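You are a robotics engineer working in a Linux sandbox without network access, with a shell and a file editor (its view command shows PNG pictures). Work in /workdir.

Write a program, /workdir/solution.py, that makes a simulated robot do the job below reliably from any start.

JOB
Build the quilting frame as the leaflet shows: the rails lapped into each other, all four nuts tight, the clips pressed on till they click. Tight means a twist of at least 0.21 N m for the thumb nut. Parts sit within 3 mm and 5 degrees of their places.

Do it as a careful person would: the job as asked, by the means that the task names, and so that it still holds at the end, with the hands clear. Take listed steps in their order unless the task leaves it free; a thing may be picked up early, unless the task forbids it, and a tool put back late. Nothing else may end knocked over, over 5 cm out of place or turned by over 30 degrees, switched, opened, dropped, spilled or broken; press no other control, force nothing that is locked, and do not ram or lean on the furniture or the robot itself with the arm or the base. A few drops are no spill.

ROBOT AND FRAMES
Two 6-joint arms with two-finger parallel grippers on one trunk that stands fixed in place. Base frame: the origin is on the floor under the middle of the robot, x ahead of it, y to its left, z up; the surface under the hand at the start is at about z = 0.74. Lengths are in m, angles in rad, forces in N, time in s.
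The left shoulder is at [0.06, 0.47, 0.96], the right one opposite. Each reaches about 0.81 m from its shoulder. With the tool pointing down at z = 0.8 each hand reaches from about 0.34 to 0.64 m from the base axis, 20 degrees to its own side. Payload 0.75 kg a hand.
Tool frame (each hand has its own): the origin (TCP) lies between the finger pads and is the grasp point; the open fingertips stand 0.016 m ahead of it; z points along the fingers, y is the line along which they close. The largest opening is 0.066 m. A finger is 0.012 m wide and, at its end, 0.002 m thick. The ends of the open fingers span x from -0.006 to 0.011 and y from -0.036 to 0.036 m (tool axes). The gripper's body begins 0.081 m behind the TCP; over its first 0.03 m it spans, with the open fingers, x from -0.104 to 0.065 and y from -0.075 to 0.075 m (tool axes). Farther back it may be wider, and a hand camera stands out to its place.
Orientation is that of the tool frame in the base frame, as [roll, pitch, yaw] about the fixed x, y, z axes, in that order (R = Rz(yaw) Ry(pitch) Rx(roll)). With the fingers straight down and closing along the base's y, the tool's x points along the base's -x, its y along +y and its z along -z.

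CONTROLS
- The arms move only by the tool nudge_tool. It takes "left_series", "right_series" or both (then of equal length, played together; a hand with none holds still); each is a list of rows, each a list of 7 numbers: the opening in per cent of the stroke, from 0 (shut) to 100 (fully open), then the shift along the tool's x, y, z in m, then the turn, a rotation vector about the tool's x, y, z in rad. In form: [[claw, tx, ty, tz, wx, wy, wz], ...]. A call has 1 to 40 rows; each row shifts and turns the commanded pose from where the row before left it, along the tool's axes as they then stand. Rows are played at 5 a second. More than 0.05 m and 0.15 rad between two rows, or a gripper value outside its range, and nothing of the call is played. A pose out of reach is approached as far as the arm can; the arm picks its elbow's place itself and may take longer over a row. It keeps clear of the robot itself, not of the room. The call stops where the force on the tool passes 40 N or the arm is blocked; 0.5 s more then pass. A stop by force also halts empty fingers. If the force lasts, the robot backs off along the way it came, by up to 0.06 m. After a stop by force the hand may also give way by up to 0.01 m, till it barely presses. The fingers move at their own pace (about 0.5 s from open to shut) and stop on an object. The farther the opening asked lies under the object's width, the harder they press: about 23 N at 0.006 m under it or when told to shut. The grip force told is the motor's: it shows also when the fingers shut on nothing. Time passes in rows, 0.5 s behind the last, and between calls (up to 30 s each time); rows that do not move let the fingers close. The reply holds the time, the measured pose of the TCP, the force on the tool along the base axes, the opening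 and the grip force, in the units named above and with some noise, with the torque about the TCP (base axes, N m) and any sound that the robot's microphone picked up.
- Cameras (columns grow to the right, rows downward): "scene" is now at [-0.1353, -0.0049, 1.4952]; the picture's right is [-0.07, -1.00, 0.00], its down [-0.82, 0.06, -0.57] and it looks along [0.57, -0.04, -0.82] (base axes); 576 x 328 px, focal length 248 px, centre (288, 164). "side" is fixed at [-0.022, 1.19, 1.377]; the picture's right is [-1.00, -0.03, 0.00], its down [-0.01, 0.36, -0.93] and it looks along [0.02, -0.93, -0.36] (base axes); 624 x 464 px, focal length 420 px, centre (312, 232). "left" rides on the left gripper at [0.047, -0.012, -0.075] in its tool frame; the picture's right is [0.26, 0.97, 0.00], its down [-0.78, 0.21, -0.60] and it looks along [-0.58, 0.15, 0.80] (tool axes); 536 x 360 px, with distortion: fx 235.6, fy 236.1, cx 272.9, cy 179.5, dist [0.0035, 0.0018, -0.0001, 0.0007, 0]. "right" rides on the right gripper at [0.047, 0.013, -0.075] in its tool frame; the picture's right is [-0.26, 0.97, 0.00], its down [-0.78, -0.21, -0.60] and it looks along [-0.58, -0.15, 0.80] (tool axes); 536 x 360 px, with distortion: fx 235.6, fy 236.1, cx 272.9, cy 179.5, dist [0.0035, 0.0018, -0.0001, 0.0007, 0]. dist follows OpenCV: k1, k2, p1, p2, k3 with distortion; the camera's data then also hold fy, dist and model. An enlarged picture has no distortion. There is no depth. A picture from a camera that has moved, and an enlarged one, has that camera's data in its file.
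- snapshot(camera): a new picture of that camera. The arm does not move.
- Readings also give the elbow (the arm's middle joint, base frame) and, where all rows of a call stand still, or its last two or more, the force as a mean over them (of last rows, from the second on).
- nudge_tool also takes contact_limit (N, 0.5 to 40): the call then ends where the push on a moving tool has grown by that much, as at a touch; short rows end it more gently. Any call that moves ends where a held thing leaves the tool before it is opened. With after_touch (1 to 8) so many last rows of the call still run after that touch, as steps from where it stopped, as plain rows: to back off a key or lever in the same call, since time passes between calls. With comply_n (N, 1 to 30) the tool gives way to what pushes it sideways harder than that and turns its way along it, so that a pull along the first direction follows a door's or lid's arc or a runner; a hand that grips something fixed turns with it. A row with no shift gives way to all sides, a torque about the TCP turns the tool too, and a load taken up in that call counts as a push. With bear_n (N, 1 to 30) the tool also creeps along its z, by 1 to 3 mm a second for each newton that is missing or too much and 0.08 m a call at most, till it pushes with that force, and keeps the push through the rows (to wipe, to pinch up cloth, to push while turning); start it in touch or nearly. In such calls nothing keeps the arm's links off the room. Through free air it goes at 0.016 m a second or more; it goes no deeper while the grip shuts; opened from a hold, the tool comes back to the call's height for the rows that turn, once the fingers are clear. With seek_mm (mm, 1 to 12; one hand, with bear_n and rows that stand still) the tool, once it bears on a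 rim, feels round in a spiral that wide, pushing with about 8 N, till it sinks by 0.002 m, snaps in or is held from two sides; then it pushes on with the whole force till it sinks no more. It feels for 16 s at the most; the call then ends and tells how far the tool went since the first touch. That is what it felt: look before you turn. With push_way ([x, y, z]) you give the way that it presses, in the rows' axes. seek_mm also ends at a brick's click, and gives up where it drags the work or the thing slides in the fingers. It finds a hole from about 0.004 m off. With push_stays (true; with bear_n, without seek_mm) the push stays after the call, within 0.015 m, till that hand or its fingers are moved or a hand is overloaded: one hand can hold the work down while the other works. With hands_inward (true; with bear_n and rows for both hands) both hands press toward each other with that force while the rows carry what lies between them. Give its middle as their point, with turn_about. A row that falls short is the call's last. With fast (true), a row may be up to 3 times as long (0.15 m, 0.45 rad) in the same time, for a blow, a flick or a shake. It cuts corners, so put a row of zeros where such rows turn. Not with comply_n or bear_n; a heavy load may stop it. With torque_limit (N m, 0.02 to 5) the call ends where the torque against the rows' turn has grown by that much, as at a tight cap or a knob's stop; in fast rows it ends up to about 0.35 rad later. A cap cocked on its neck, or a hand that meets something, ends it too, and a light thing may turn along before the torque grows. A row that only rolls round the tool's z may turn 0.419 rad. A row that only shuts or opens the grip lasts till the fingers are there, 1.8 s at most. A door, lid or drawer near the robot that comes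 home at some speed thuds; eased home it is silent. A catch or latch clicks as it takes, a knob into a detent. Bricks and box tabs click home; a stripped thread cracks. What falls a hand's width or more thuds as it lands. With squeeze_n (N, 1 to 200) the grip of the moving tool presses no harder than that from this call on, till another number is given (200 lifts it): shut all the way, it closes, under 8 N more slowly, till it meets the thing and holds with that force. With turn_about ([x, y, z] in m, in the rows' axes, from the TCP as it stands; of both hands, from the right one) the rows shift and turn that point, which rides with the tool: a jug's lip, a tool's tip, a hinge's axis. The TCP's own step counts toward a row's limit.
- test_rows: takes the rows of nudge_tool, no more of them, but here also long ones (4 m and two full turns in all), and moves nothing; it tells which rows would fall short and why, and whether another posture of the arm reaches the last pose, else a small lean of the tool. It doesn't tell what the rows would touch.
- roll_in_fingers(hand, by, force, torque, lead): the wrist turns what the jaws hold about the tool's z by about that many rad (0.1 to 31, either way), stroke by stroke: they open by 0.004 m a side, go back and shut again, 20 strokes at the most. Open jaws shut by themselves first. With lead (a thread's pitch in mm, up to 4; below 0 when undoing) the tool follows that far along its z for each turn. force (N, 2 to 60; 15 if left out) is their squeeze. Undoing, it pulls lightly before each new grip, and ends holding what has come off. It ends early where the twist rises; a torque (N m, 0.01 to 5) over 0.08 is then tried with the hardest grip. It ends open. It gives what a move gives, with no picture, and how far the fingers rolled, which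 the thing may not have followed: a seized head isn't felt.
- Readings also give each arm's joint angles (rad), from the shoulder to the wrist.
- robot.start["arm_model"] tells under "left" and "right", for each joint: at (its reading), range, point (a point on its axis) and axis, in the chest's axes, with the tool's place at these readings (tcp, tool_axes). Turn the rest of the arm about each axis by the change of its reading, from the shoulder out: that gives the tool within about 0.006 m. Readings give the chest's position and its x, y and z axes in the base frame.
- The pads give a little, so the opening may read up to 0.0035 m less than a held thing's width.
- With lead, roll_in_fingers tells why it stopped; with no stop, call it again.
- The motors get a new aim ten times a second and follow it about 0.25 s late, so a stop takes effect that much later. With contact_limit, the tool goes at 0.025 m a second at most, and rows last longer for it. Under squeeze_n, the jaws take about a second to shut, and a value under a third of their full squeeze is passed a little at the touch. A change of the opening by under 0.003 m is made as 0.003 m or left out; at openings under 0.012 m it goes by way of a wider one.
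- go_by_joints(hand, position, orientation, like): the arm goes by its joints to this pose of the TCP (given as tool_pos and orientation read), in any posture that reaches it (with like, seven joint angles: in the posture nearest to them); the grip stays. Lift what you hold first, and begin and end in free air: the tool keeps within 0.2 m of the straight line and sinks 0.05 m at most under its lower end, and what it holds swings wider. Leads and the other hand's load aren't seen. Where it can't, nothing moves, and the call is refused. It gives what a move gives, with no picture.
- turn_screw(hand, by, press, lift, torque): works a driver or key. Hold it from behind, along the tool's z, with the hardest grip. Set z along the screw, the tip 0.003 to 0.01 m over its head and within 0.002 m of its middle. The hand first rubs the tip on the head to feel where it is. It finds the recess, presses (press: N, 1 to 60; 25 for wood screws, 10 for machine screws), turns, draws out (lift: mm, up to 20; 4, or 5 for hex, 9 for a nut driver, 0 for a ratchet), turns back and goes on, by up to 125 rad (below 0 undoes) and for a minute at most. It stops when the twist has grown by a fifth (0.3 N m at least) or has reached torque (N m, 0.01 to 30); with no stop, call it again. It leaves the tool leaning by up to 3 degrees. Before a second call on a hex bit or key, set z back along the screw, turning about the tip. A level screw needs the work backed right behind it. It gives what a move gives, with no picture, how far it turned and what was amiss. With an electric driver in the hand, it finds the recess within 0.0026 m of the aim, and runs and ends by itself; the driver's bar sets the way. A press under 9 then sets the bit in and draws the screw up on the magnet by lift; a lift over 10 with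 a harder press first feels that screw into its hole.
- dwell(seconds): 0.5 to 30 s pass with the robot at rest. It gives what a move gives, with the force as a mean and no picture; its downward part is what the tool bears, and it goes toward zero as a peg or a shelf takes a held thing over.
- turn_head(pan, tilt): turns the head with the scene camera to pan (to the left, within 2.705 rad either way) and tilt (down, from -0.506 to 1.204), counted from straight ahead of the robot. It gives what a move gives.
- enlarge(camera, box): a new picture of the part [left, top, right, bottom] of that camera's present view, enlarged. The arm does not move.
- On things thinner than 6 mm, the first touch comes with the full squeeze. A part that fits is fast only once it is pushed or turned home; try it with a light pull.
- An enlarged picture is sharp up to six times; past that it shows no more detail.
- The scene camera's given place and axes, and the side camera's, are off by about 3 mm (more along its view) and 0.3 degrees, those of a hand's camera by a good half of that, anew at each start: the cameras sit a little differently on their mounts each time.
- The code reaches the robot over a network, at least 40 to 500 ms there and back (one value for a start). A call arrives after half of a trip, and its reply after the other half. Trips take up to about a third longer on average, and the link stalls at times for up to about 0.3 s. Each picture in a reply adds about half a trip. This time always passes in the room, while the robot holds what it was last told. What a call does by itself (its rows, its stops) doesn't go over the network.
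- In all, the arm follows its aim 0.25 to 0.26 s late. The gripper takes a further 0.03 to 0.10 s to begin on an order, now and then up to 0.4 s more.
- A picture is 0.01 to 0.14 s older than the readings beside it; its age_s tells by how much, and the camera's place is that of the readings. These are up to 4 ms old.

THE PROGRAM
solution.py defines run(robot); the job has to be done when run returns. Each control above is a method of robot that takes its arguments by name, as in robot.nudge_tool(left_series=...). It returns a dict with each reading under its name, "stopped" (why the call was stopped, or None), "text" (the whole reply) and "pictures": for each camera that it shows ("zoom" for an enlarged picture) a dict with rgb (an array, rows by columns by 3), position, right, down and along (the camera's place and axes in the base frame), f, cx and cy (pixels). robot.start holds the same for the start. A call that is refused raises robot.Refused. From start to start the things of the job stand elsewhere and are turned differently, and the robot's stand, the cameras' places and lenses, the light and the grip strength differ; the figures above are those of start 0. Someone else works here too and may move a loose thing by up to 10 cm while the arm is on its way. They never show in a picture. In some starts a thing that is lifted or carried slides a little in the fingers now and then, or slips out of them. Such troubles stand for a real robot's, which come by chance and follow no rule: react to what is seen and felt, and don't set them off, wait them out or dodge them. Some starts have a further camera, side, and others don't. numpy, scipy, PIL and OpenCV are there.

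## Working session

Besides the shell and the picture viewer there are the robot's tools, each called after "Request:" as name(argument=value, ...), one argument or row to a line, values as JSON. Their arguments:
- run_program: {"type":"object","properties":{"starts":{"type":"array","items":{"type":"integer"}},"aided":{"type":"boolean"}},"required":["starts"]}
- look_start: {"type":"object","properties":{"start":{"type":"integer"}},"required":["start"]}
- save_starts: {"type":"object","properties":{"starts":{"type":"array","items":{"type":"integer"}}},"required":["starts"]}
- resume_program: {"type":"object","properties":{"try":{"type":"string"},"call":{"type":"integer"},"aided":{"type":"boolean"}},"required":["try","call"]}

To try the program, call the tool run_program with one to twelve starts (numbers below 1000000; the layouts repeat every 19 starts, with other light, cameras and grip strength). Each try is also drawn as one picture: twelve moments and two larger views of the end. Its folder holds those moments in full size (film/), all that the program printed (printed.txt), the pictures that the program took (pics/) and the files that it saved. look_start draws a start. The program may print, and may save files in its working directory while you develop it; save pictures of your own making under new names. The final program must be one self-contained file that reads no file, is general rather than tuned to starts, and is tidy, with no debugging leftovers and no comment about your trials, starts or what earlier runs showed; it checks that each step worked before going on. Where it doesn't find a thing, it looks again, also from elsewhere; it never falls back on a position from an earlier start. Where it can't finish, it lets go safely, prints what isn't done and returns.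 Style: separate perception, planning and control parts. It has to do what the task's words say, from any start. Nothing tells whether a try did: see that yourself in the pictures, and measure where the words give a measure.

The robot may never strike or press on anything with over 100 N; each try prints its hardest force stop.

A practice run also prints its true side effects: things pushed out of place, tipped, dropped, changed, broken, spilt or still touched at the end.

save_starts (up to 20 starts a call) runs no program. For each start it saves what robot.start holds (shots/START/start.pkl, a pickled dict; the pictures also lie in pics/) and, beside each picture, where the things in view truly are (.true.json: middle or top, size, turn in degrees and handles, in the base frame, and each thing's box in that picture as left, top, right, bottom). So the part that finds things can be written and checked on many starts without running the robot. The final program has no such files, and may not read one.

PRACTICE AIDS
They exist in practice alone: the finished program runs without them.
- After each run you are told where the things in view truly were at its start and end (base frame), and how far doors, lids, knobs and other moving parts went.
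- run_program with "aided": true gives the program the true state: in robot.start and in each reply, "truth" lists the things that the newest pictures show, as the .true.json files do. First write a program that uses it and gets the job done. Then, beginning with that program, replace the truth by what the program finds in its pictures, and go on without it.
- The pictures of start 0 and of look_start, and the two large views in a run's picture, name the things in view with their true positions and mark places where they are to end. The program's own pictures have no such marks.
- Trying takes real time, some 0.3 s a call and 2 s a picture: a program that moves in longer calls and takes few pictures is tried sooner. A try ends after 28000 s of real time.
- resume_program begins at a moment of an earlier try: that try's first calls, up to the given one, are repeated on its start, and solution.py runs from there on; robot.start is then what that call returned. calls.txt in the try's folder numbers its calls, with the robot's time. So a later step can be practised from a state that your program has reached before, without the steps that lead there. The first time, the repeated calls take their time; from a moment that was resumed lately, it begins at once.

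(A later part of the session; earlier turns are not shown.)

```bash
cd /workdir; cat src/00_*.py src/10_*.py src/20_*.py
```

```text
"""Builds the quilting frame: legs, long rails, short rails, washers, thumb nuts, clips."""
import collections
import contextlib
import itertools
import re

import cv2
import numpy as np
from scipy import ndimage
from scipy.linalg import block_diag
from scipy.spatial.transform import Rotation

MM = 0.001
DEG = np.pi / 180
X, Y, Z = np.eye(3)


class Trouble(Exception):
    """A step didn't turn out as planned."""


class Slipped(Trouble):
    """A load has left the fingers."""


# ======================================================================================
# Geometry
# ======================================================================================

def first(items):
    return items[0]


def unit(v):
    return v / np.maximum(np.linalg.norm(v, axis=-1, keepdims=True), 1e-12)


def size(v):
    return float(np.linalg.norm(v))


def wrap(angle, period=2 * np.pi):
    return (angle + period / 2) % period - period / 2


def rotation(vector):
    return cv2.Rodrigues(np.asarray(vector, float))[0]


def rotation_vector(matrix):
    v = np.array([matrix[2, 1] - matrix[1, 2], matrix[0, 2] - matrix[2, 0], matrix[1, 0] - matrix[0, 1]]) / 2
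    sine, cosine = size(v), (np.trace(matrix) - 1) / 2
    if cosine < -0.9:
        return Rotation.from_matrix(matrix).as_rotvec()
    return v * np.arctan2(sine, cosine) / max(sine, 1e-12)


def pose(position=(0, 0, 0), axes=np.eye(3)):
    T = np.eye(4)
    T[:3, :3], T[:3, 3] = axes, position
    return T


def inverse(T):
    return pose(-T[:3, :3].T @ T[:3, 3], T[:3, :3].T)


def apply(T, points):
    return np.asarray(points) @ T[:3, :3].T + T[:3, 3]


def shifted(T, offset):
    return pose(T[:3, 3] + offset, T[:3, :3])


def turned(T, vector, about=None):
    """T turned by a rotation vector about a point, by default its own origin."""
    about = T[:3, 3] if about is None else about
    R = rotation(vector)
    return pose(about + R @ (T[:3, 3] - about), R @ T[:3, :3])


def difference(A, B):
    """The shift and the rotation vector that lead from pose B to pose A."""
    return np.concatenate([A[:3, 3] - B[:3, 3], rotation_vector(A[:3, :3] @ B[:3, :3].T)])


def moved(T, step):
    return pose(T[:3, 3] + step[:3], rotation(step[3:]) @ T[:3, :3])


def heading(v):
    return np.arctan2(v[1], v[0])


def swing(a, b):
    """The shortest rotation vector that takes direction a to direction b."""
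    axis = np.cross(a, b)
    return unit(axis) * np.arctan2(size(axis), a @ b)


def box_corners(low, high):
    return np.array(list(itertools.product(*zip(low, high))))


def twists(point, axes=np.eye(3)):
    """Twists, taken at the origin, of shifts along the axes and of turns about them through the point."""
    J = np.zeros((6, 6))
    J[:3, :3], J[3:, 3:] = axes, axes
    J[:3, 3:] = np.cross(point, axes.T).T
    return J


class Kinematics:
    """One arm as its motors know it. Joint angles are counted as on the right arm."""

    def __init__(self, model, chest):
        used = [0, 1, 3, 4, 5, 6]
        points = np.array(model["point"])[used] + chest
        self.shoulder, elbow, wrist = points[1], points[2], points[4]
        self.upper, self.fore = size(elbow - self.shoulder), size(wrist - elbow)
        self.hand = size(np.array(model["tcp"]) + chest - wrist)
        outward = unit((wrist - self.shoulder) * [1, 1, 0])
        self.lean = np.arctan2((elbow - self.shoulder) @ outward, (elbow - self.shoulder)[2]) - model["at"][1]
        self.low, self.high = np.array(model["range"])[used].T

    def chain(self, q):
        """The tool's pose, and for each joint a point on it and the axes of the link that it turns."""
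        axes, R = [], np.eye(3)
        for axis, angle in zip((Z, Y, Y, Z, Y, Z), q + np.array([0, self.lean, -self.lean, 0, 0, 0])):
            R = R @ rotation(axis * angle)
            axes.append(R)
        elbow = self.shoulder + self.upper * axes[1][:, 2]
        wrist = elbow + self.fore * axes[2][:, 2]
        return pose(wrist + self.hand * R[:, 2], R), np.array([self.shoulder] * 2 + [elbow] + [wrist] * 3), axes

    def forward(self, q):
        return self.chain(q)[0]

    def solve(self, T):
        """Joint angles for a pose or a stack of poses; out of reach the elbow comes out straight."""
        R = T[..., :3, :3]
        wrist = T[..., :3, 3] - self.hand * R[..., 2] - self.shoulder
        span = np.linalg.norm(wrist, axis=-1)
        turn = np.arctan2(wrist[..., 1], wrist[..., 0])
        bend = np.arccos(np.clip((span ** 2 - self.upper ** 2 - self.fore ** 2) / (2 * self.upper * self.fore), -1, 1))
        upper = np.arccos(wrist[..., 2] / span) - np.arctan2(self.fore * np.sin(bend),
                                                            self.upper + self.fore * np.cos(bend))
        c, s, ct, st = np.cos(upper + bend), np.sin(upper + bend), np.cos(turn), np.sin(turn)
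        forearm = np.stack([np.stack(row, -1) for row in ((c * ct, c * st, -s), (-st, ct, 0 * c), (s * ct, s * st, c))], -2)
        W = forearm @ R
        return np.stack([turn, upper - self.lean, bend + self.lean, np.arctan2(W[..., 1, 2], W[..., 0, 2]),
                         np.arccos(np.clip(W[..., 2, 2], -1, 1)), np.arctan2(W[..., 2, 1], -W[..., 2, 0])], -1)

    def slack(self, q):
        """How far, in rad, a posture keeps from the joints' ends, a straight elbow and a straight wrist."""
        low, high = self.low + 0.1, self.high - 0.1
        low[2], low[4] = self.lean + 0.25, 0.2
        return np.minimum(q - low, high - q).min(axis=-1)


# ======================================================================================
# The kit: shapes of its parts, each with its origin in the middle of its underside
# ======================================================================================

# A tone lists the ways in which a surface's log colour may stand out from what lies beside it.
DARK = [[-.33, -.33, -.33]]
ORANGE = [[1, 0, -1]]
TEAL = [[-1, 1, 0]]
BRASS = [[-0.4, 1.5, -1.1], [0.3, 0.4, -1]]
WHITE = [[.33, .33, .33], [-1, 0, 1]]
WOOD = [[1, 0, -1], [.3, .3, .3], [-.15, -.15, -.15]]
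STEEL = [[-1, 0, 1], [.15, .15, .15], [-.15, -.15, -.15]]


def rounded(eye, points, tangents, outward, bevel):
    """Outline points of a solid whose edges are rounded, with their tangents and outward normals."""
    normals = unit(np.cross(tangents, points - eye))
    normals *= np.sign(np.sum(normals * outward, axis=1))[:, None]
    return points + bevel * normals, tangents, normals


def spread(length, spacing):
    count = max(1, int(length / spacing))
    return (np.arange(count) + 0.5) / count * length


class Cylinder:
    """An upright cylinder; its measures are given in mm."""

    def __init__(self, radius, bottom, top, tone, bevel=0.5, at=(0, 0)):
        self.radius, self.bottom, self.top, self.bevel = np.array([radius, bottom, top, bevel]) * MM
        self.at, self.tone = np.array([*at, 0]) * MM, tone
        self.low, self.high = self.at + np.array([[-radius, -radius, bottom], [radius, radius, top]]) * MM

    def outline(self, eye, spacing):
        radius, bottom, top = self.radius - self.bevel, self.bottom + self.bevel, self.top - self.bevel
        facing = heading(eye - self.at)
        half = np.arccos(min(1, radius / max(size((eye - self.at)[:2]), 1e-9)))
        angles = facing + spread(2 * np.pi, min(0.4, spacing / self.radius))
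        near = np.abs(wrap(angles - facing)) < half
        upper = near != (eye[2] > top)
        radial = np.stack([np.cos(angles), np.sin(angles), 0 * angles], 1)
        heights, tangents = np.where(upper, top, bottom), np.cross(Z, radial)
        outward = radial + np.where(upper, 1, -1)[:, None] * Z
        if half > 0:
            along = bottom + spread(top - bottom, spacing)
            for angle in (facing - half, facing + half):
                side = np.tile([np.cos(angle), np.sin(angle), 0], (len(along), 1))
                radial, outward = np.vstack([radial, side]), np.vstack([outward, side])
                heights, tangents = np.append(heights, along), np.vstack([tangents, 0 * side + Z])
        return rounded(eye, self.at + radius * radial + heights[:, None] * Z, tangents, outward, self.bevel)

    def crossing(self, eye, rays):
        """Where each ray from the eye enters, in ray lengths; infinite for a miss."""
        start = (eye - self.at)[:2]
        a, b = np.sum(rays[:, :2] ** 2, axis=1) + 1e-12, rays[:, :2] @ start
        square = b * b - a * (start @ start - self.radius ** 2)
        root = np.sqrt(np.maximum(square, 0))
        ends = (np.array([self.bottom, self.top]) - eye[2]) / (rays[:, 2:] + 1e-12)
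        enter, leave = np.maximum((-b - root) / a, ends.min(1)), np.minimum((root - b) / a, ends.max(1))
        return np.where((square > 0) & (enter < leave) & (enter > 0), enter, np.inf)

    def distance(self, points):
        beside = np.linalg.norm(points[..., :2] - self.at[:2], axis=-1) - self.radius
        beyond = np.maximum(self.bottom - points[..., 2], points[..., 2] - self.top)
        return np.hypot(np.maximum(beside, 0), np.maximum(beyond, 0)) + np.minimum(np.maximum(beside, beyond), 0)


class Block:
    """A box between two corners; its measures are given in mm."""

    def __init__(self, xs, ys, zs, tone, bevel=0.5):
        self.low, self.high = np.sort([xs, ys, zs]).T * MM
        self.bevel, self.tone = bevel * MM, tone

    def outline(self, eye, spacing):
        corners = np.array([self.low + self.bevel, self.high - self.bevel])
        seen = np.array([eye < corners[0], eye > corners[1]])
        edges = [np.zeros((0, 3, 3))]
        for k, a, b in itertools.product(range(3), (0, 1), (0, 1)):
            i, j = (k + 1) % 3, (k + 2) % 3
            if seen[a, i] != seen[b, j]:
                along = corners[0, k] + spread(corners[1, k] - corners[0, k], spacing)
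                edge = np.zeros((len(along), 3, 3))
                edge[:, 0, i], edge[:, 0, j], edge[:, 0, k] = corners[a, i], corners[b, j], along
                edge[:, 1, k], edge[:, 2, i], edge[:, 2, j] = 1, 2 * a - 1, 2 * b - 1
                edges.append(edge)
        return rounded(eye, *np.concatenate(edges).transpose(1, 0, 2), self.bevel)

    def crossing(self, eye, rays):
        a, b = [(corner - eye) / (rays + 1e-12) for corner in (self.low + self.bevel / 3, self.high - self.bevel / 3)]
        enter, leave = np.minimum(a, b).max(1), np.maximum(a, b).min(1)
        return np.where((enter < leave) & (enter > 0), enter, np.inf)

    def distance(self, points):
        beyond = np.maximum(self.low - points, points - self.high)
        return np.linalg.norm(np.maximum(beyond, 0), axis=-1) + np.minimum(beyond.max(axis=-1), 0)


class Bore:
    """The mouth of an upright hole, facing up or down; its measures are given in mm."""

    bevel = 0

    def __init__(self, radius, height, facing=1, at=(0, 0), tone=DARK):
        self.radius, self.at, self.facing, self.tone = radius * MM, np.array([*at, height]) * MM, facing, tone

    def outline(self, eye, spacing):
        angles = spread(2 * np.pi, min(0.5, spacing / self.radius))
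        if unit(eye - self.at)[2] * self.facing < 0.2:
            angles = angles[:0]
        radial = np.stack([np.cos(angles), np.sin(angles), 0 * angles], 1)
        return rounded(eye, self.at + self.radius * radial, np.cross(Z, radial), radial, 0)


class Kind:
    """A sort of thing. Its first rest is the right way up; the others are ways in which it may have fallen."""

    def __init__(self, name, materials, hull, solids=(), bores=(), rests=(), reversible=False):
        self.name, self.materials, self.hull = name, materials, hull
        self.solids, self.bores = list(solids) or [hull], list(bores)
        self.round, self.reversible = isinstance(hull, Cylinder), reversible
        self.extent = np.array([2 * hull.radius] * 2 + [hull.top]) if self.round else hull.high - hull.low
        self.height = self.extent[2]
        self.middle = Z * self.height / 2
        self.marks = np.array([bore.at for bore in bores if bore.facing < 0] or [0 * X] * self.round
                              or [X * self.extent[0] / 2, -X * self.extent[0] / 2])
        self.corners = box_corners(np.min([s.low for s in self.solids], 0), np.max([s.high for s in self.solids], 0))
        self.rests = [rotation(np.multiply(turn, DEG)) for turn in [(0, 0, 0), *rests]]
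        spins = [rotation(Z * angle * DEG) for angle in range(0, 360, 10 if self.round else 180)]
        spins += [R @ rotation(Y * np.pi) for R in spins if reversible]
        self.symmetries = np.array([pose(self.middle - R @ self.middle, R) for R in spins])

    def bounds(self, T):
        corners = apply(T, self.corners)
        return corners.min(axis=0), corners.max(axis=0)

    def resting(self, point, yaw, rest=np.eye(3)):
        """The pose of the thing lying in a rest with its middle over a point of a level surface."""
        return pose(point + Z * (np.abs(rest[2]) @ self.extent) / 2, rotation(Z * yaw) @ rest) @ pose(-self.middle)

    def swings(self, T, reach):
        """The turns about the three axes that move its ends by so many mm, when it lies as at T."""
        extent = np.abs(T[:3, :3]) @ self.extent
        return 2 * reach * MM / np.sqrt(extent @ extent - extent ** 2)

    def doubt(self, T, shift, reach):
        return np.append(np.ones(3) * shift * MM, self.swings(T, reach))

    def levelled(self, T):
        """The pose of a round thing, spun so that its y axis lies level."""
        return T @ pose(axes=rotation(Z * heading(T[2, :3]) * self.round))

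    def upright(self, T):
        return (np.abs(T) if self.reversible else T)[..., 2, 2] > 0.72

    def settled(self, T):
        """The pose into which the thing tips when it is let go on a level surface."""
        corners, axis = apply(T, self.corners), np.argmax(np.abs(T[2, :3]))
        edge = corners[corners[:, 2] < corners[:, 2].min() + 2 * MM].mean(axis=0)
        return turned(T, swing(T[:3, axis] * np.sign(T[2, axis]), Z), edge)

    def cloud(self, spacing=0.01):
        """Points on a grid that fills the thing's hull."""
        grid = np.meshgrid(*[np.linspace(-e / 2, e / 2, 2 + int(e / spacing)) for e in self.extent])
        points = np.stack(grid, -1).reshape(-1, 3)
        if self.round:
            points[:, :2] /= np.maximum(1, np.linalg.norm(points[:, :2], axis=1, keepdims=True) / self.hull.radius)
        return points + self.middle


def slab(length, width, height, tone=WOOD, bevel=0.5):
    return Block((-length / 2, length / 2), (-width / 2, width / 2), (0, height), tone, bevel)


def rail_kind(name, hole, lap):
    solids, bores = [slab(2 * hole - 25, 24, 16, bevel=1)], []
    for s in (-1, 1):
        solids += [Block((s * (hole - 12.5), s * (hole + 12.5)), (-12, 12), lap, WOOD, 1),
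                   Block((s * (hole + 12.5), s * (hole + 24)), (-12, 12), (0, 16), WOOD, 1)]
        bores += [Bore(5, lap[1], 1, (s * hole, 0)), Bore(5, lap[0], -1, (s * hole, 0))]
    return Kind(name, {"wood": 1, "plate": 0.8, "brass": 0.6, "tray": 0.4}, slab(2 * hole + 48, 24, 16), solids, bores,
                [UPSIDE_DOWN, ON_LEFT, ON_RIGHT])


UPSIDE_DOWN, ON_LEFT, ON_RIGHT, ON_FRONT, ON_BACK = (0, 180, 0), (-90, 0, 0), (90, 0, 0), (0, 90, 0), (0, -90, 0)
CORNERS = [(110, 75), (-110, 75), (-110, -75), (110, -75)]
BASE = Kind("base", {"plate": 1, "wood": 0.7}, slab(270, 200, 20, ORANGE, 3),
            [Block((-135, 135), (-100, 100), (2, 20), ORANGE, 3.5)] + [Cylinder(4, 20, 114, STEEL, 1.6, at) for at in CORNERS])
LEG = Kind("leg", {"white": 1, "black": 0.6}, Cylinder(12, 0, 60, WHITE, 1), [], [Bore(4.6, 60), Bore(4.6, 0, -1)],
           [ON_FRONT], True)
LONG_RAIL = rail_kind("long rail", 110, (0, 8))
SHORT_RAIL = rail_kind("short rail", 75, (8, 16))
WASHER = Kind("washer", {"black": 1}, Cylinder(12, 0, 5, DARK, 1), reversible=True)
NUT = Kind("thumb nut", {"brass": 1}, Cylinder(13.7, 0, 16, BRASS), [Cylinder(13.6, 5, 16, BRASS, 1.2), Cylinder(8.3, 0, 5, BRASS, 0.3)],
           [Bore(4.2, 16), Bore(4.2, 0, -1)], [UPSIDE_DOWN, ON_FRONT, ON_BACK])
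CLIP = Kind("clip", {"teal": 1}, slab(40, 30.6, 17), [Block((-20, 20), (-15.3, 15.3), (14, 17), TEAL, 1.2)]
            + [Block((-20, 20), (s * 12.3, s * 15.3), (0, 15), TEAL) for s in (-1, 1)],
            [], [UPSIDE_DOWN, ON_LEFT, ON_RIGHT, ON_FRONT, ON_BACK])
TRAY = slab(300, 230, 8)
PARTS_TRAY = Kind("parts tray", {"tray": 1, "white": 0.5, "teal": 0.4, "brass": 0.4}, TRAY,
                  [TRAY] + [Cylinder(4, 8, 24, WOOD, at=(x, y)) for x in (-37.5, 112.5) for y in (-81, -27, 27, 81)])
RAIL_TRAY = Kind("rail tray", {"felt": 1, "wood": 0.2}, slab(286, 206, 8), [slab(300, 220, 8)])
PLATFORM = Kind("platform", None, slab(200, 1400, 100))
EASEL = Kind("easel", None, slab(200, 450, 400))
KIT = {LONG_RAIL: 2, SHORT_RAIL: 2, LEG: 4, CLIP: 4, NUT: 4, WASHER: 4}

TABLE = 0.74
STUDS = np.array([(x, y, 114) for x, y in CORNERS]) * MM
```

```bash
cd /workdir; cat src/30_*.py src/35_*.py
```

```text
# ======================================================================================
# Perception: one Kalman filter holds the errors of arms and cameras and the parts' poses
# ======================================================================================

class Belief:
    CAPACITY = 320

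    def __init__(self):
        self.x = np.zeros(self.CAPACITY)
        self.P = np.zeros((self.CAPACITY, self.CAPACITY))
        self.used = 0

    def add(self, sigmas):
        index = np.arange(self.used, self.used + len(sigmas))
        self.used += len(sigmas)
        self.reset(index, sigmas)
        return index

    def reset(self, index, sigmas, kept=0.0):
        """Forgets what is known of some unknowns, but for the share that is kept."""
        self.x[index] *= kept
        self.P[index, :] *= kept
        self.P[:, index] *= kept
        self.loosen(index, np.asarray(sigmas) * np.sqrt(1 - kept ** 2))

    def loosen(self, index, sigmas):
        self.P[index, index] += np.square(sigmas)

    def save(self):
        return self.x.copy(), self.P.copy()

    def restore(self, saved):
        self.x, self.P = saved[0].copy(), saved[1].copy()


def doubt(shift, turn):
    """Standard deviations of a pose, from mm and degrees."""
    return np.concatenate([np.ones(3) * shift * MM, np.ones(3) * turn * DEG])


class Body:
    """A part, placed in the room, on another body or in a hand.

    One that was found anew, or doesn't show as expected, is doubtful till it has been seen from several sides.
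    """

    def __init__(self, belief, kind):
        self.belief, self.kind, self.index = belief, kind, belief.add(np.zeros(6))
        self.parent, self.anchor, self.known = None, pose(), False
        self.doubtful = False

    def put(self, T, sigmas, parent=None):
        self.parent, self.known = parent, True
        self.anchor = inverse(self.frame()) @ T @ pose(self.kind.middle)
        self.belief.reset(self.index, sigmas)

    def lose(self):
        """Notes that it isn't known where it is; it keeps its last pose in the room."""
        self.put(self.pose(), np.zeros(6))
        self.known = False

    def loosen(self, sigmas):
        self.belief.loosen(self.index, sigmas)

    def slide(self, T):
        """Notes that it was slid along the table to about this pose."""
        self.anchor = moved(T @ pose(self.kind.middle), -self.belief.x[self.index])
        self.loosen(self.freedom())

    def freedom(self):
        """How it may move unnoticed: the base along the table, a part in every way."""
        turn = 4 * min(1, 0.08 / self.kind.extent[0])
        if self.kind is BASE:
            return doubt([3, 3, 0], [0, 0, turn])
        return doubt(2.5 if self.parent else [3, 3, 1], turn)

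    def covers(self, eye, point):
        """Whether it lies in the line of sight to a point, in front or behind."""
        eye, point = apply(inverse(self.pose()), [eye, point])
        return np.isfinite(self.kind.hull.crossing(eye, (point - eye)[None])[0])

    def frame(self):
        return self.parent.pose() if self.parent else pose()

    def local(self):
        return moved(self.anchor, self.belief.x[self.index]) @ pose(-self.kind.middle)

    def pose(self):
        return self.frame() @ self.local()

    def middle(self):
        return apply(self.pose(), self.kind.middle)

    def jacobian(self):
        J = self.parent.jacobian() if self.parent else np.zeros((6, Belief.CAPACITY))
        J[:, self.index] += twists(self.middle(), self.frame()[:3, :3])
        return J


class Fixture:
    """Something that stays where it is."""

    def __init__(self, kind, T):
        self.kind, self.place = kind, T

    def pose(self):
        return self.place


class Hand:
    """Where a hand and its camera truly are, given what the motors read."""

    PLAY = np.array([1.2, 1.2, 1.2, 2.0, 2.0, 2.0]) * 1e-3
    ERRORS = np.concatenate([[12, 10, 12, 35, 30, 25],      # the joints' zeros
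                             [3, 5, 5, 4, 4, 2],            # their gains
                             [2] * 12,                      # lean of their axes
                             [8, 8],                        # sag of shoulder and elbow
                             [2.5, 2.5, 2.5]]) * 1e-3       # the shoulder's place
    # A finger, in mm from its pad: convex pieces that hide things, and clean edges with their outward side.
    FINGER = [np.array(piece) * MM for piece in (
        [(-2, 0, 16), (7.5, 0, 16), (7.5, 3.6, 16), (-28, 7, -55), (24, 6, -45), (19, 27, -40), (-10, 40, -60)],
        [(23, 7, -42), (21, 32, -38), (28, 9, -50), (27, 36, -48), (20, 48, -50), (27, 8, -66), (27, 40, -66),
         (-28, 7, -55), (-20, 8, -75), (0, 60, -70)])]
    EDGES = np.array([[(-1.5, 0, 16), (7.1, 0, 16.2), (0, -1, 1)],
                      [(-2.6, 0.1, 14), (-12.8, 2.9, -14), (-1, -1, 0)],
                      [(7.6, 4.4, 14), (12.6, 14.3, -10), (1, 0, 1)]]) * MM

    HOUSING = [Block((-20, 22), (-75, 75), (-108, -81), DARK), Block((22, 64), (-20, 20), (-98, -70), DARK),
               Block((-104, -35), (-23, 23), (-135, -88), DARK), Block((-38, 38), (-38, 38), (-220, -115), DARK)]

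    def __init__(self, belief, name, start):
        self.belief, self.name = belief, name
        self.kinematics = Kinematics(start["arm_model"][name], np.array(start["chest position"]))
        self.index = belief.add(np.concatenate([self.PLAY, self.ERRORS]))
        self.mount_index = belief.add(doubt(2, 0.25))
        side = 1 if name == "left" else -1
        right, along = np.array([0.2565 * side, 0.9666, 0]), np.array([-0.5773, 0.1532 * side, 0.802])
        self.mount = pose((0.0471, -0.0125 * side, -0.0755), nearest_axes([right, np.cross(along, right), along]))
        tool = camera_pose(start["pictures"][name]) @ inverse(self.mount)
        self.bias = difference(tool, self.reading(start))
        self.q = self.seen_q = self.kinematics.solve(tool)
        self.width = start[name + "_grip_width"]

    def reading(self, reply):
        return pose(reply[self.name + "_tool_pos"], Rotation.from_euler("xyz", reply[self.name + "_orientation"]).as_matrix())

    def read(self, reply):
        self.q = self.kinematics.solve(moved(self.reading(reply), self.bias))
        self.width = reply[self.name + "_grip_width"]

    def read_picture(self, picture):
        """Takes the posture from a picture; the more the arm has moved, the less is known of its joints' play."""
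        self.q = self.kinematics.solve(camera_pose(picture) @ inverse(self.mount))
        self.belief.reset(self.index[:6], self.PLAY, np.exp(-size(self.q - self.seen_q) / 0.8))
        self.seen_q = self.q

    def error_twists(self, q):
        tool, points, links = self.kinematics.chain(q)
        turns = np.array([twists(point, axes)[:, 3:] for point, axes in zip(points, links)])
        joints = np.arange(6)
        own = turns[joints, :, [2, 1, 1, 2, 1, 2]].T
        levers = np.linalg.norm((points[4] - points[1:3])[:, :2], axis=1)
        return tool, np.hstack([own, own, own * (q - [0, 0.3, 1.5, 0, 1, 0]), turns[:, :, 0].T,
                                turns[joints, :, [1, 2, 2, 1, 2, 1]].T, own[:, 1:3] * levers, np.eye(6)[:, :3]])

    def pose(self, q=None):
        tool, errors = self.error_twists(self.q if q is None else q)
        step = errors @ self.belief.x[self.index]
        return moved(tool, np.concatenate([step[:3] + np.cross(step[3:], tool[:3, 3]), step[3:]]))

    def posture(self, T):
        """The motor angles at which the hand truly has a pose."""
        aim = T
        for _ in range(3):
            q = self.kinematics.solve(aim)
            aim = moved(T, difference(self.kinematics.forward(q), self.pose(q)))
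        return self.kinematics.solve(aim)

    def jacobian(self):
        J = np.zeros((6, Belief.CAPACITY))
        J[:, self.index] = self.error_twists(self.q)[1]
        return J

    def camera(self):
        tool, J = self.pose(), self.jacobian()
        T = tool @ moved(self.mount, self.belief.x[self.mount_index])
        J[:, self.mount_index] = twists(T[:3, 3], tool[:3, :3])
        return T, J

    def on_fingers(self, points):
        return on_fingers(points, self.width)

    def pieces(self, whole):
        """The corners of the convex pieces of the fingers, or of the whole arm."""
        pieces = [corners for piece in self.FINGER for corners in self.on_fingers(piece)]
        pieces += [box_corners(block.low, block.high) for block in self.HOUSING if whole]
        tool, joints = self.pose(), self.kinematics.chain(self.q)[1]
        links = [np.vstack([box_corners(end - 0.04, end + 0.04) for end in joints[k:k + 2]]) for k in (1, 2) if whole]
        return [apply(tool, corners) for corners in pieces] + links


def on_fingers(points, opening):
    return [(points + Y * opening / 2) * [1, side, 1] for side in (-1, 1)]


class Head:
    """Where the scene camera truly is."""

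    name = "scene"

    def __init__(self, belief):
        self.belief, self.index, self.given = belief, belief.add(doubt([3, 3, 7], 0.35)), pose()

    def read_picture(self, picture):
        self.given = camera_pose(picture)

    def camera(self):
        T = self.given @ moved(pose(), self.belief.x[self.index])
        J = np.zeros((6, Belief.CAPACITY))
        J[:, self.index] = twists(T[:3, 3], T[:3, :3])
        return T, J


class Standpoint:
    """Where a camera was."""

    def __init__(self, T):
        self.place = T

    def camera(self):
        return self.place, np.zeros((6, Belief.CAPACITY))


def nearest_axes(rows):
    return Rotation.from_matrix(np.array(rows, float).T).as_matrix()


def camera_pose(picture):
    return pose(picture["position"], nearest_axes([picture["right"], picture["down"], picture["along"]]))


class View:
    """A picture with its lens."""

    def __init__(self, picture, owner, hands=()):
        self.owner, self.hands, self.rgb = owner, hands, np.asarray(picture["rgb"])
        self.smooth = cv2.GaussianBlur(self.rgb.astype(np.float32), (0, 0), 0.8)
        self.shape = np.array(self.rgb.shape[1::-1])
        self.focal = np.array([picture["f"], picture.get("fy", picture["f"])])
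        self.centre = np.array([picture["cx"], picture["cy"]]) - 0.5
        self.dist, self.mask = picture.get("dist", np.zeros(5)), np.ones(self.rgb.shape[:2], bool)
        self.locate()

    def kept(self):
        """Makes the picture fit for use after the arms have moved on."""
        self.locate()
        self.mask, self.owner, self.hands = self.free(), Standpoint(self.pose), ()
        return self

    def locate(self):
        self.pose, self.jacobian = self.owner.camera()
        self.eye = self.pose[:3, 3]

    def depth(self, points):
        return (points - self.eye) @ self.pose[:3, 2]

    def project(self, points):
        local = (points - self.eye) @ self.pose[:3, :3]
        x, y = np.moveaxis(local[..., :2] / np.maximum(local[..., 2:], 0.003), -1, 0)
        k1, k2, p1, p2, _ = self.dist
        r2 = np.minimum(x * x + y * y, 3)
        scale = 1 + k1 * r2 + k2 * r2 * r2 + 2 * p1 * y + 2 * p2 * x
        return np.stack([x * scale + p2 * r2, y * scale + p1 * r2], -1) * self.focal + self.centre

    def free(self):
        """A mask of the pixels that the robot doesn't hide."""
        mask = self.mask.astype(np.uint8)
        for hand in self.hands:
            for corners in hand.pieces(hand is not self.owner):
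                if hand is not self.owner and self.depth(corners).min() < 0.05:
                    continue
                hull = cv2.convexHull(np.clip(self.project(corners), -2e4, 2e4).astype(np.int32))
                cv2.fillConvexPoly(mask, hull, 0)
                cv2.polylines(mask, [hull], True, 0, int(2 + 0.002 * self.focal[0] / max(0.09, self.depth(corners).min())))
        return mask > 0

class Evidence:
    """How much of each body's outline was looked for in pictures, and how much of it was found."""

    def __init__(self):
        self.sought, self.found = collections.Counter(), collections.Counter()

    def add(self, other):
        self.sought.update(other.sought)
        self.found.update(other.found)

    def amount(self, body):
        """How much was found of a body with all that it bears."""
        return sum(found for part, found in self.found.items() if body in (part, part.parent))

    def share(self, body, unseen=0):
        sought = sum(sought for part, sought in self.sought.items() if body in (part, part.parent))
        return float(self.amount(body) / sought) if sought else unseen


class Outline:
    """Points on the visible outlines of some bodies, kept in the bodies' own axes."""

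    def __init__(self, view, bodies, others=(), fingers=False):
        self.view, self.owners, pieces = view, [], []
        poses = {body: body.pose() for body in [*bodies, *others]}
        for body in bodies:
            eye = apply(inverse(poses[body]), view.eye)
            spacing = np.clip(7 * size(eye) / view.focal[0], 0.0012, 0.004) * (2 if body.kind.extent[0] > 0.1 else 1)
            pieces += [(*shape.outline(eye, spacing), shape.tone, len(self.owners), shape.bevel)
                       for shape in body.kind.solids + body.kind.bores]
            self.owners.append(body)
        if fingers:
            for edges, side in zip(view.owner.on_fingers(Hand.EDGES), (-1, 1)):
                for (a, b, _), outward in zip(edges, Hand.EDGES[:, 2] * [1, side, 1]):
                    points = a + spread(1, 0.16)[:, None] * (b - a)
                    pieces.append((*rounded(view.owner.mount[:3, 3], points, 0 * points + unit(b - a), outward, 0),
                                   DARK, len(self.owners), MM))
            self.owners.append(view.owner)
        counts = [len(piece[0]) for piece in pieces]
        self.local = np.stack([np.vstack([piece[k] for piece in pieces]) for k in range(3)], 1)
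        self.tones = np.repeat([np.resize(piece[3], (3, 3)) for piece in pieces], counts, 0).astype(np.float32)
        self.owner, self.bevel = (np.repeat([piece[k] for piece in pieces], counts) for k in (4, 5))
        self.keep(self.in_picture(len(bodies)))
        self.keep(self.unhidden(poses))
        self.keep(self.sum()[self.owner] >= 8)

    def keep(self, chosen):
        self.local, self.tones, self.owner, self.bevel = (a[chosen] for a in (self.local, self.tones, self.owner, self.bevel))

    def sum(self, values=None):
        return np.bincount(self.owner, values, len(self.owners))

    def weights(self):
        """What each point is worth: those along one straight edge err alike."""
        points, tangents = self.local[:, 0], self.local[:, 1]
        edge = np.cumsum(np.linalg.norm(np.cross(points - np.roll(points, 1, 0), tangents), axis=1) > 1e-6)
        return np.minimum(1, 3 / np.bincount(edge)[edge])

    def illusions(self):
        """The covariance of what only seems so in one picture: outlines swell, and a hand misjudges its load's distance."""
        blocks = [np.diag([0.0] * 6 + [1]) for _ in self.owners]
        for block, owner in zip(blocks, self.owners):
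            if isinstance(owner, Body) and owner.parent is self.view.owner:
                block[:3, :3] = np.outer(*[0.04 * (owner.middle() - self.view.eye)] * 2)
        return block_diag(*blocks)

    def placed(self):
        poses = np.array([owner.pose() for owner in self.owners])[self.owner]
        points, tangents, normals = np.einsum("nij,nkj->kni", poses[:, :3, :3], self.local)
        return points + poses[:, :3, 3], tangents, normals

    def in_picture(self, body_count):
        points = self.placed()[0]
        pixels = self.view.project(points)
        inside = (self.view.depth(points) > 0.02) & np.all((pixels > 4) & (pixels < self.view.shape - 5), axis=1)
        column, row = pixels[inside].astype(int).T
        inside[inside] = self.view.free()[row, column] | (self.owner[inside] == body_count)
        return inside

    def unhidden(self, poses):
        """Points that nothing covers, and that don't stand against more of the same material."""
        points, _, normals = self.placed()
        rays = points + 0.7 * MM * normals - self.view.eye
        front = 1 - 0.002 / np.linalg.norm(rays, axis=1)
        visible = np.ones(len(points), bool)
        for body, T in poses.items():
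            eye, local = apply(inverse(T), self.view.eye), rays @ T[:3, :3]
            for solid in body.kind.solids:
                crossing = solid.crossing(eye, local)
                alike = np.all(self.tones == np.resize(solid.tone, (3, 3)).astype(np.float32), axis=(1, 2))
                visible &= (crossing > front) & ~(alike & (self.bevel > 0) & np.isfinite(crossing))
        return visible


class Edges:
    """What a picture shows across an outline, and how the outline would move with its bodies' twists."""

    STEP = 0.5

    def __init__(self, outline):
        self.outline, view = outline, outline.view
        points, tangents, normals = outline.placed()
        self.pixels = view.project(points)
        slopes = np.stack([view.project(points + 1e-5 * axis) - self.pixels for axis in np.eye(3)], -1) / 1e-5
        self.along = unit(np.einsum("nij,nj->ni", slopes, tangents))
        self.across = self.along[:, ::-1] * [1, -1]
        self.across *= np.where(np.einsum("ni,nij,nj->n", self.across, slopes, normals) < 0, -1, 1)[:, None]
        gradient = np.einsum("ni,nij->nj", self.across, slopes)
        scale, self.weights = np.linalg.norm(gradient, axis=1), outline.weights()
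        self.noise, swell = np.hypot(0.4, (0.1 * MM + 0.15 * outline.bevel) * scale), np.hypot(0.28, 0.22 * MM * scale)
        rows = np.zeros((len(points), len(outline.owners), 7))
        rows[np.arange(len(points)), outline.owner] = np.column_stack([gradient, np.cross(points, gradient), swell])
        self.rows = rows.reshape(len(points), -1)

    def scan(self, reach):
        """Rates every place within reach, in pixels, as the edge, and finds how far off the sharpest change lies."""
        offsets = np.arange(-int(reach / self.STEP) - 6, int(reach / self.STEP) + 7) * self.STEP
        line = self.pixels[:, None] + offsets[:, None] * self.across[:, None]
        colours = sum(cv2.remap(self.outline.view.smooth, (line + side * self.along[:, None]).astype(np.float32), None,
                                cv2.INTER_LINEAR, borderMode=cv2.BORDER_REPLICATE) for side in (-1.3, 0, 1.3)) / 3
        logs = np.log(colours + 10)
        fall = np.einsum("nsc,nkc->nsk", logs[:, 4:-8] - logs[:, 8:-4], self.outline.tones).max(axis=2).clip(0)
        self.offsets, self.colours = offsets[6:-6], colours
        self.strength = fall ** 2 / (fall ** 2 + 0.045 ** 2) * np.sqrt(fall / (ndimage.maximum_filter1d(fall, 25) + 1e-6))
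        self.peaks = np.where(fall >= ndimage.maximum_filter1d(fall, 5), self.strength, 0)
        self.peaks[:, [0, -1]] = 0

    def nearest(self, expected, tolerance):
        """For each point the offset of the likeliest edge round the expected one, and that edge's strength."""
        rating = self.peaks * np.exp(-0.5 * ((self.offsets - expected[:, None]) / tolerance[:, None]) ** 2)
        rows, best = np.arange(len(rating)), rating.argmax(axis=1)
        window = self.colours[rows[:, None], best[:, None] + np.arange(1, 12)]
        fall = np.einsum("nsc,nc->ns", -np.diff(window, axis=1), window[:, 2] - window[:, -3]).clip(0) ** 2 + 1e-9
        fine = fall @ (np.arange(10) - 4.5) / fall.sum(axis=1) * self.STEP
        return self.offsets[best] + fine, self.peaks[rows, best]

    def search(self, mean, covariance, random):
        """The twists that put the outline on edges best, by ever narrower rounds of guesses."""
        values, vectors = np.linalg.eigh(covariance)
        root = vectors * np.sqrt(values.clip(0))
        effect = self.rows @ root
        gains, ways = np.linalg.eigh(effect.T @ effect)
        ways = ways.T[gains > 4][-14:]
        effect, centre = (effect @ ways.T).astype(np.float32), self.rows @ mean - self.offsets[0]
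        width = np.median(np.linalg.norm(effect, axis=1))
        best, rows = np.zeros(len(ways)), np.arange(len(effect))
        for scale in (1.3, 0.8, 0.5, 0.3, 0.2, 0.12, 0.07):
            if scale * width < 0.6:
                break
            blur = max(1.0, 0.25 * scale * width / self.STEP)
            soft = ndimage.gaussian_filter1d(ndimage.maximum_filter1d(self.strength, int(blur) * 2 + 1), blur)
            guesses = best + scale * random.standard_normal((400, len(ways))) * np.linspace(0, 1, 400)[:, None] ** 0.3
            places = ((guesses @ effect.T + centre) / self.STEP + 0.5).astype(int).clip(0, len(self.offsets) - 1)
            best = guesses[np.argmax(soft[rows, places] @ self.weights - 0.5 * np.sum(guesses ** 2, axis=1))]
        return mean + root @ (ways.T @ best)

    def settle(self, twist, mean, covariance, trusted):
        """Robust least squares from a first guess; gives the normal equations and the points that agree."""
        owner = self.outline.owner
        share = self.weights * np.minimum(1, 30 / self.outline.sum(self.weights)[owner]) * trusted[owner]
        for slack in (6, 4, 3, 2, 2):
            found, strength = self.nearest(self.rows @ twist, slack * self.noise)
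            misfit = (found - self.rows @ twist) / self.noise
            weight = share * strength / self.noise ** 2 / (1 + (misfit / slack) ** 2) ** 2
            information = self.rows.T @ (weight[:, None] * self.rows)
            pull = self.rows.T @ (weight * (found - self.rows @ mean))
            twist = mean + covariance @ np.linalg.solve(np.eye(len(mean)) + information @ covariance, pull)
        self.agree = (np.abs(found - self.rows @ twist) < 3 * self.noise) & (strength > 0.25)
        return information, pull


def fit_view(belief, view, bodies, others=(), fingers=False):
    """Corrects the belief by the bodies' outlines in a picture; gives the evidence for them."""
    outline, evidence = Outline(view, bodies, others, fingers), Evidence()
    if not len(outline.owner):
        return evidence
    before, random = belief.x.copy(), np.random.default_rng(0)
    worth = np.sqrt(outline.weights())
    sought = outline.sum(worth)
    trusted = sought > 0
    for rough in (True, False):
        A = np.vstack([np.vstack([owner.jacobian() - view.jacobian, np.zeros(Belief.CAPACITY)]) for owner in outline.owners])
        covariance = A @ belief.P @ A.T + outline.illusions()
        mean, edges = A @ (before - belief.x), Edges(outline)
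        if rough:
            spreads = np.sqrt(np.sum(edges.rows @ covariance * edges.rows, axis=1))
            edges.scan(min(90, 3.5 * np.percentile(spreads, 90) + 4 * edges.noise.max() + 2))
            guess = edges.search(mean, covariance, random)
            edges.settle(guess, mean, covariance, trusted)
            trusted &= outline.sum(worth * edges.agree) > 0.45 * sought
        else:
            edges.scan(4 * edges.noise.max() + 3)
            guess = 0 * mean
        information, pull = edges.settle(guess, mean, covariance, trusted)
        gain = belief.P @ A.T @ np.linalg.inv(np.eye(len(mean)) + information @ covariance)
        belief.x = before + gain @ pull
        view.locate()
    belief.P -= gain @ information @ (A @ belief.P)
    belief.P = (belief.P + belief.P.T) / 2
    for body, amount, found in zip(bodies, sought, outline.sum(worth * edges.agree)):
        if amount:
            evidence.sought[body], evidence.found[body] = amount, found
    return evidence
```

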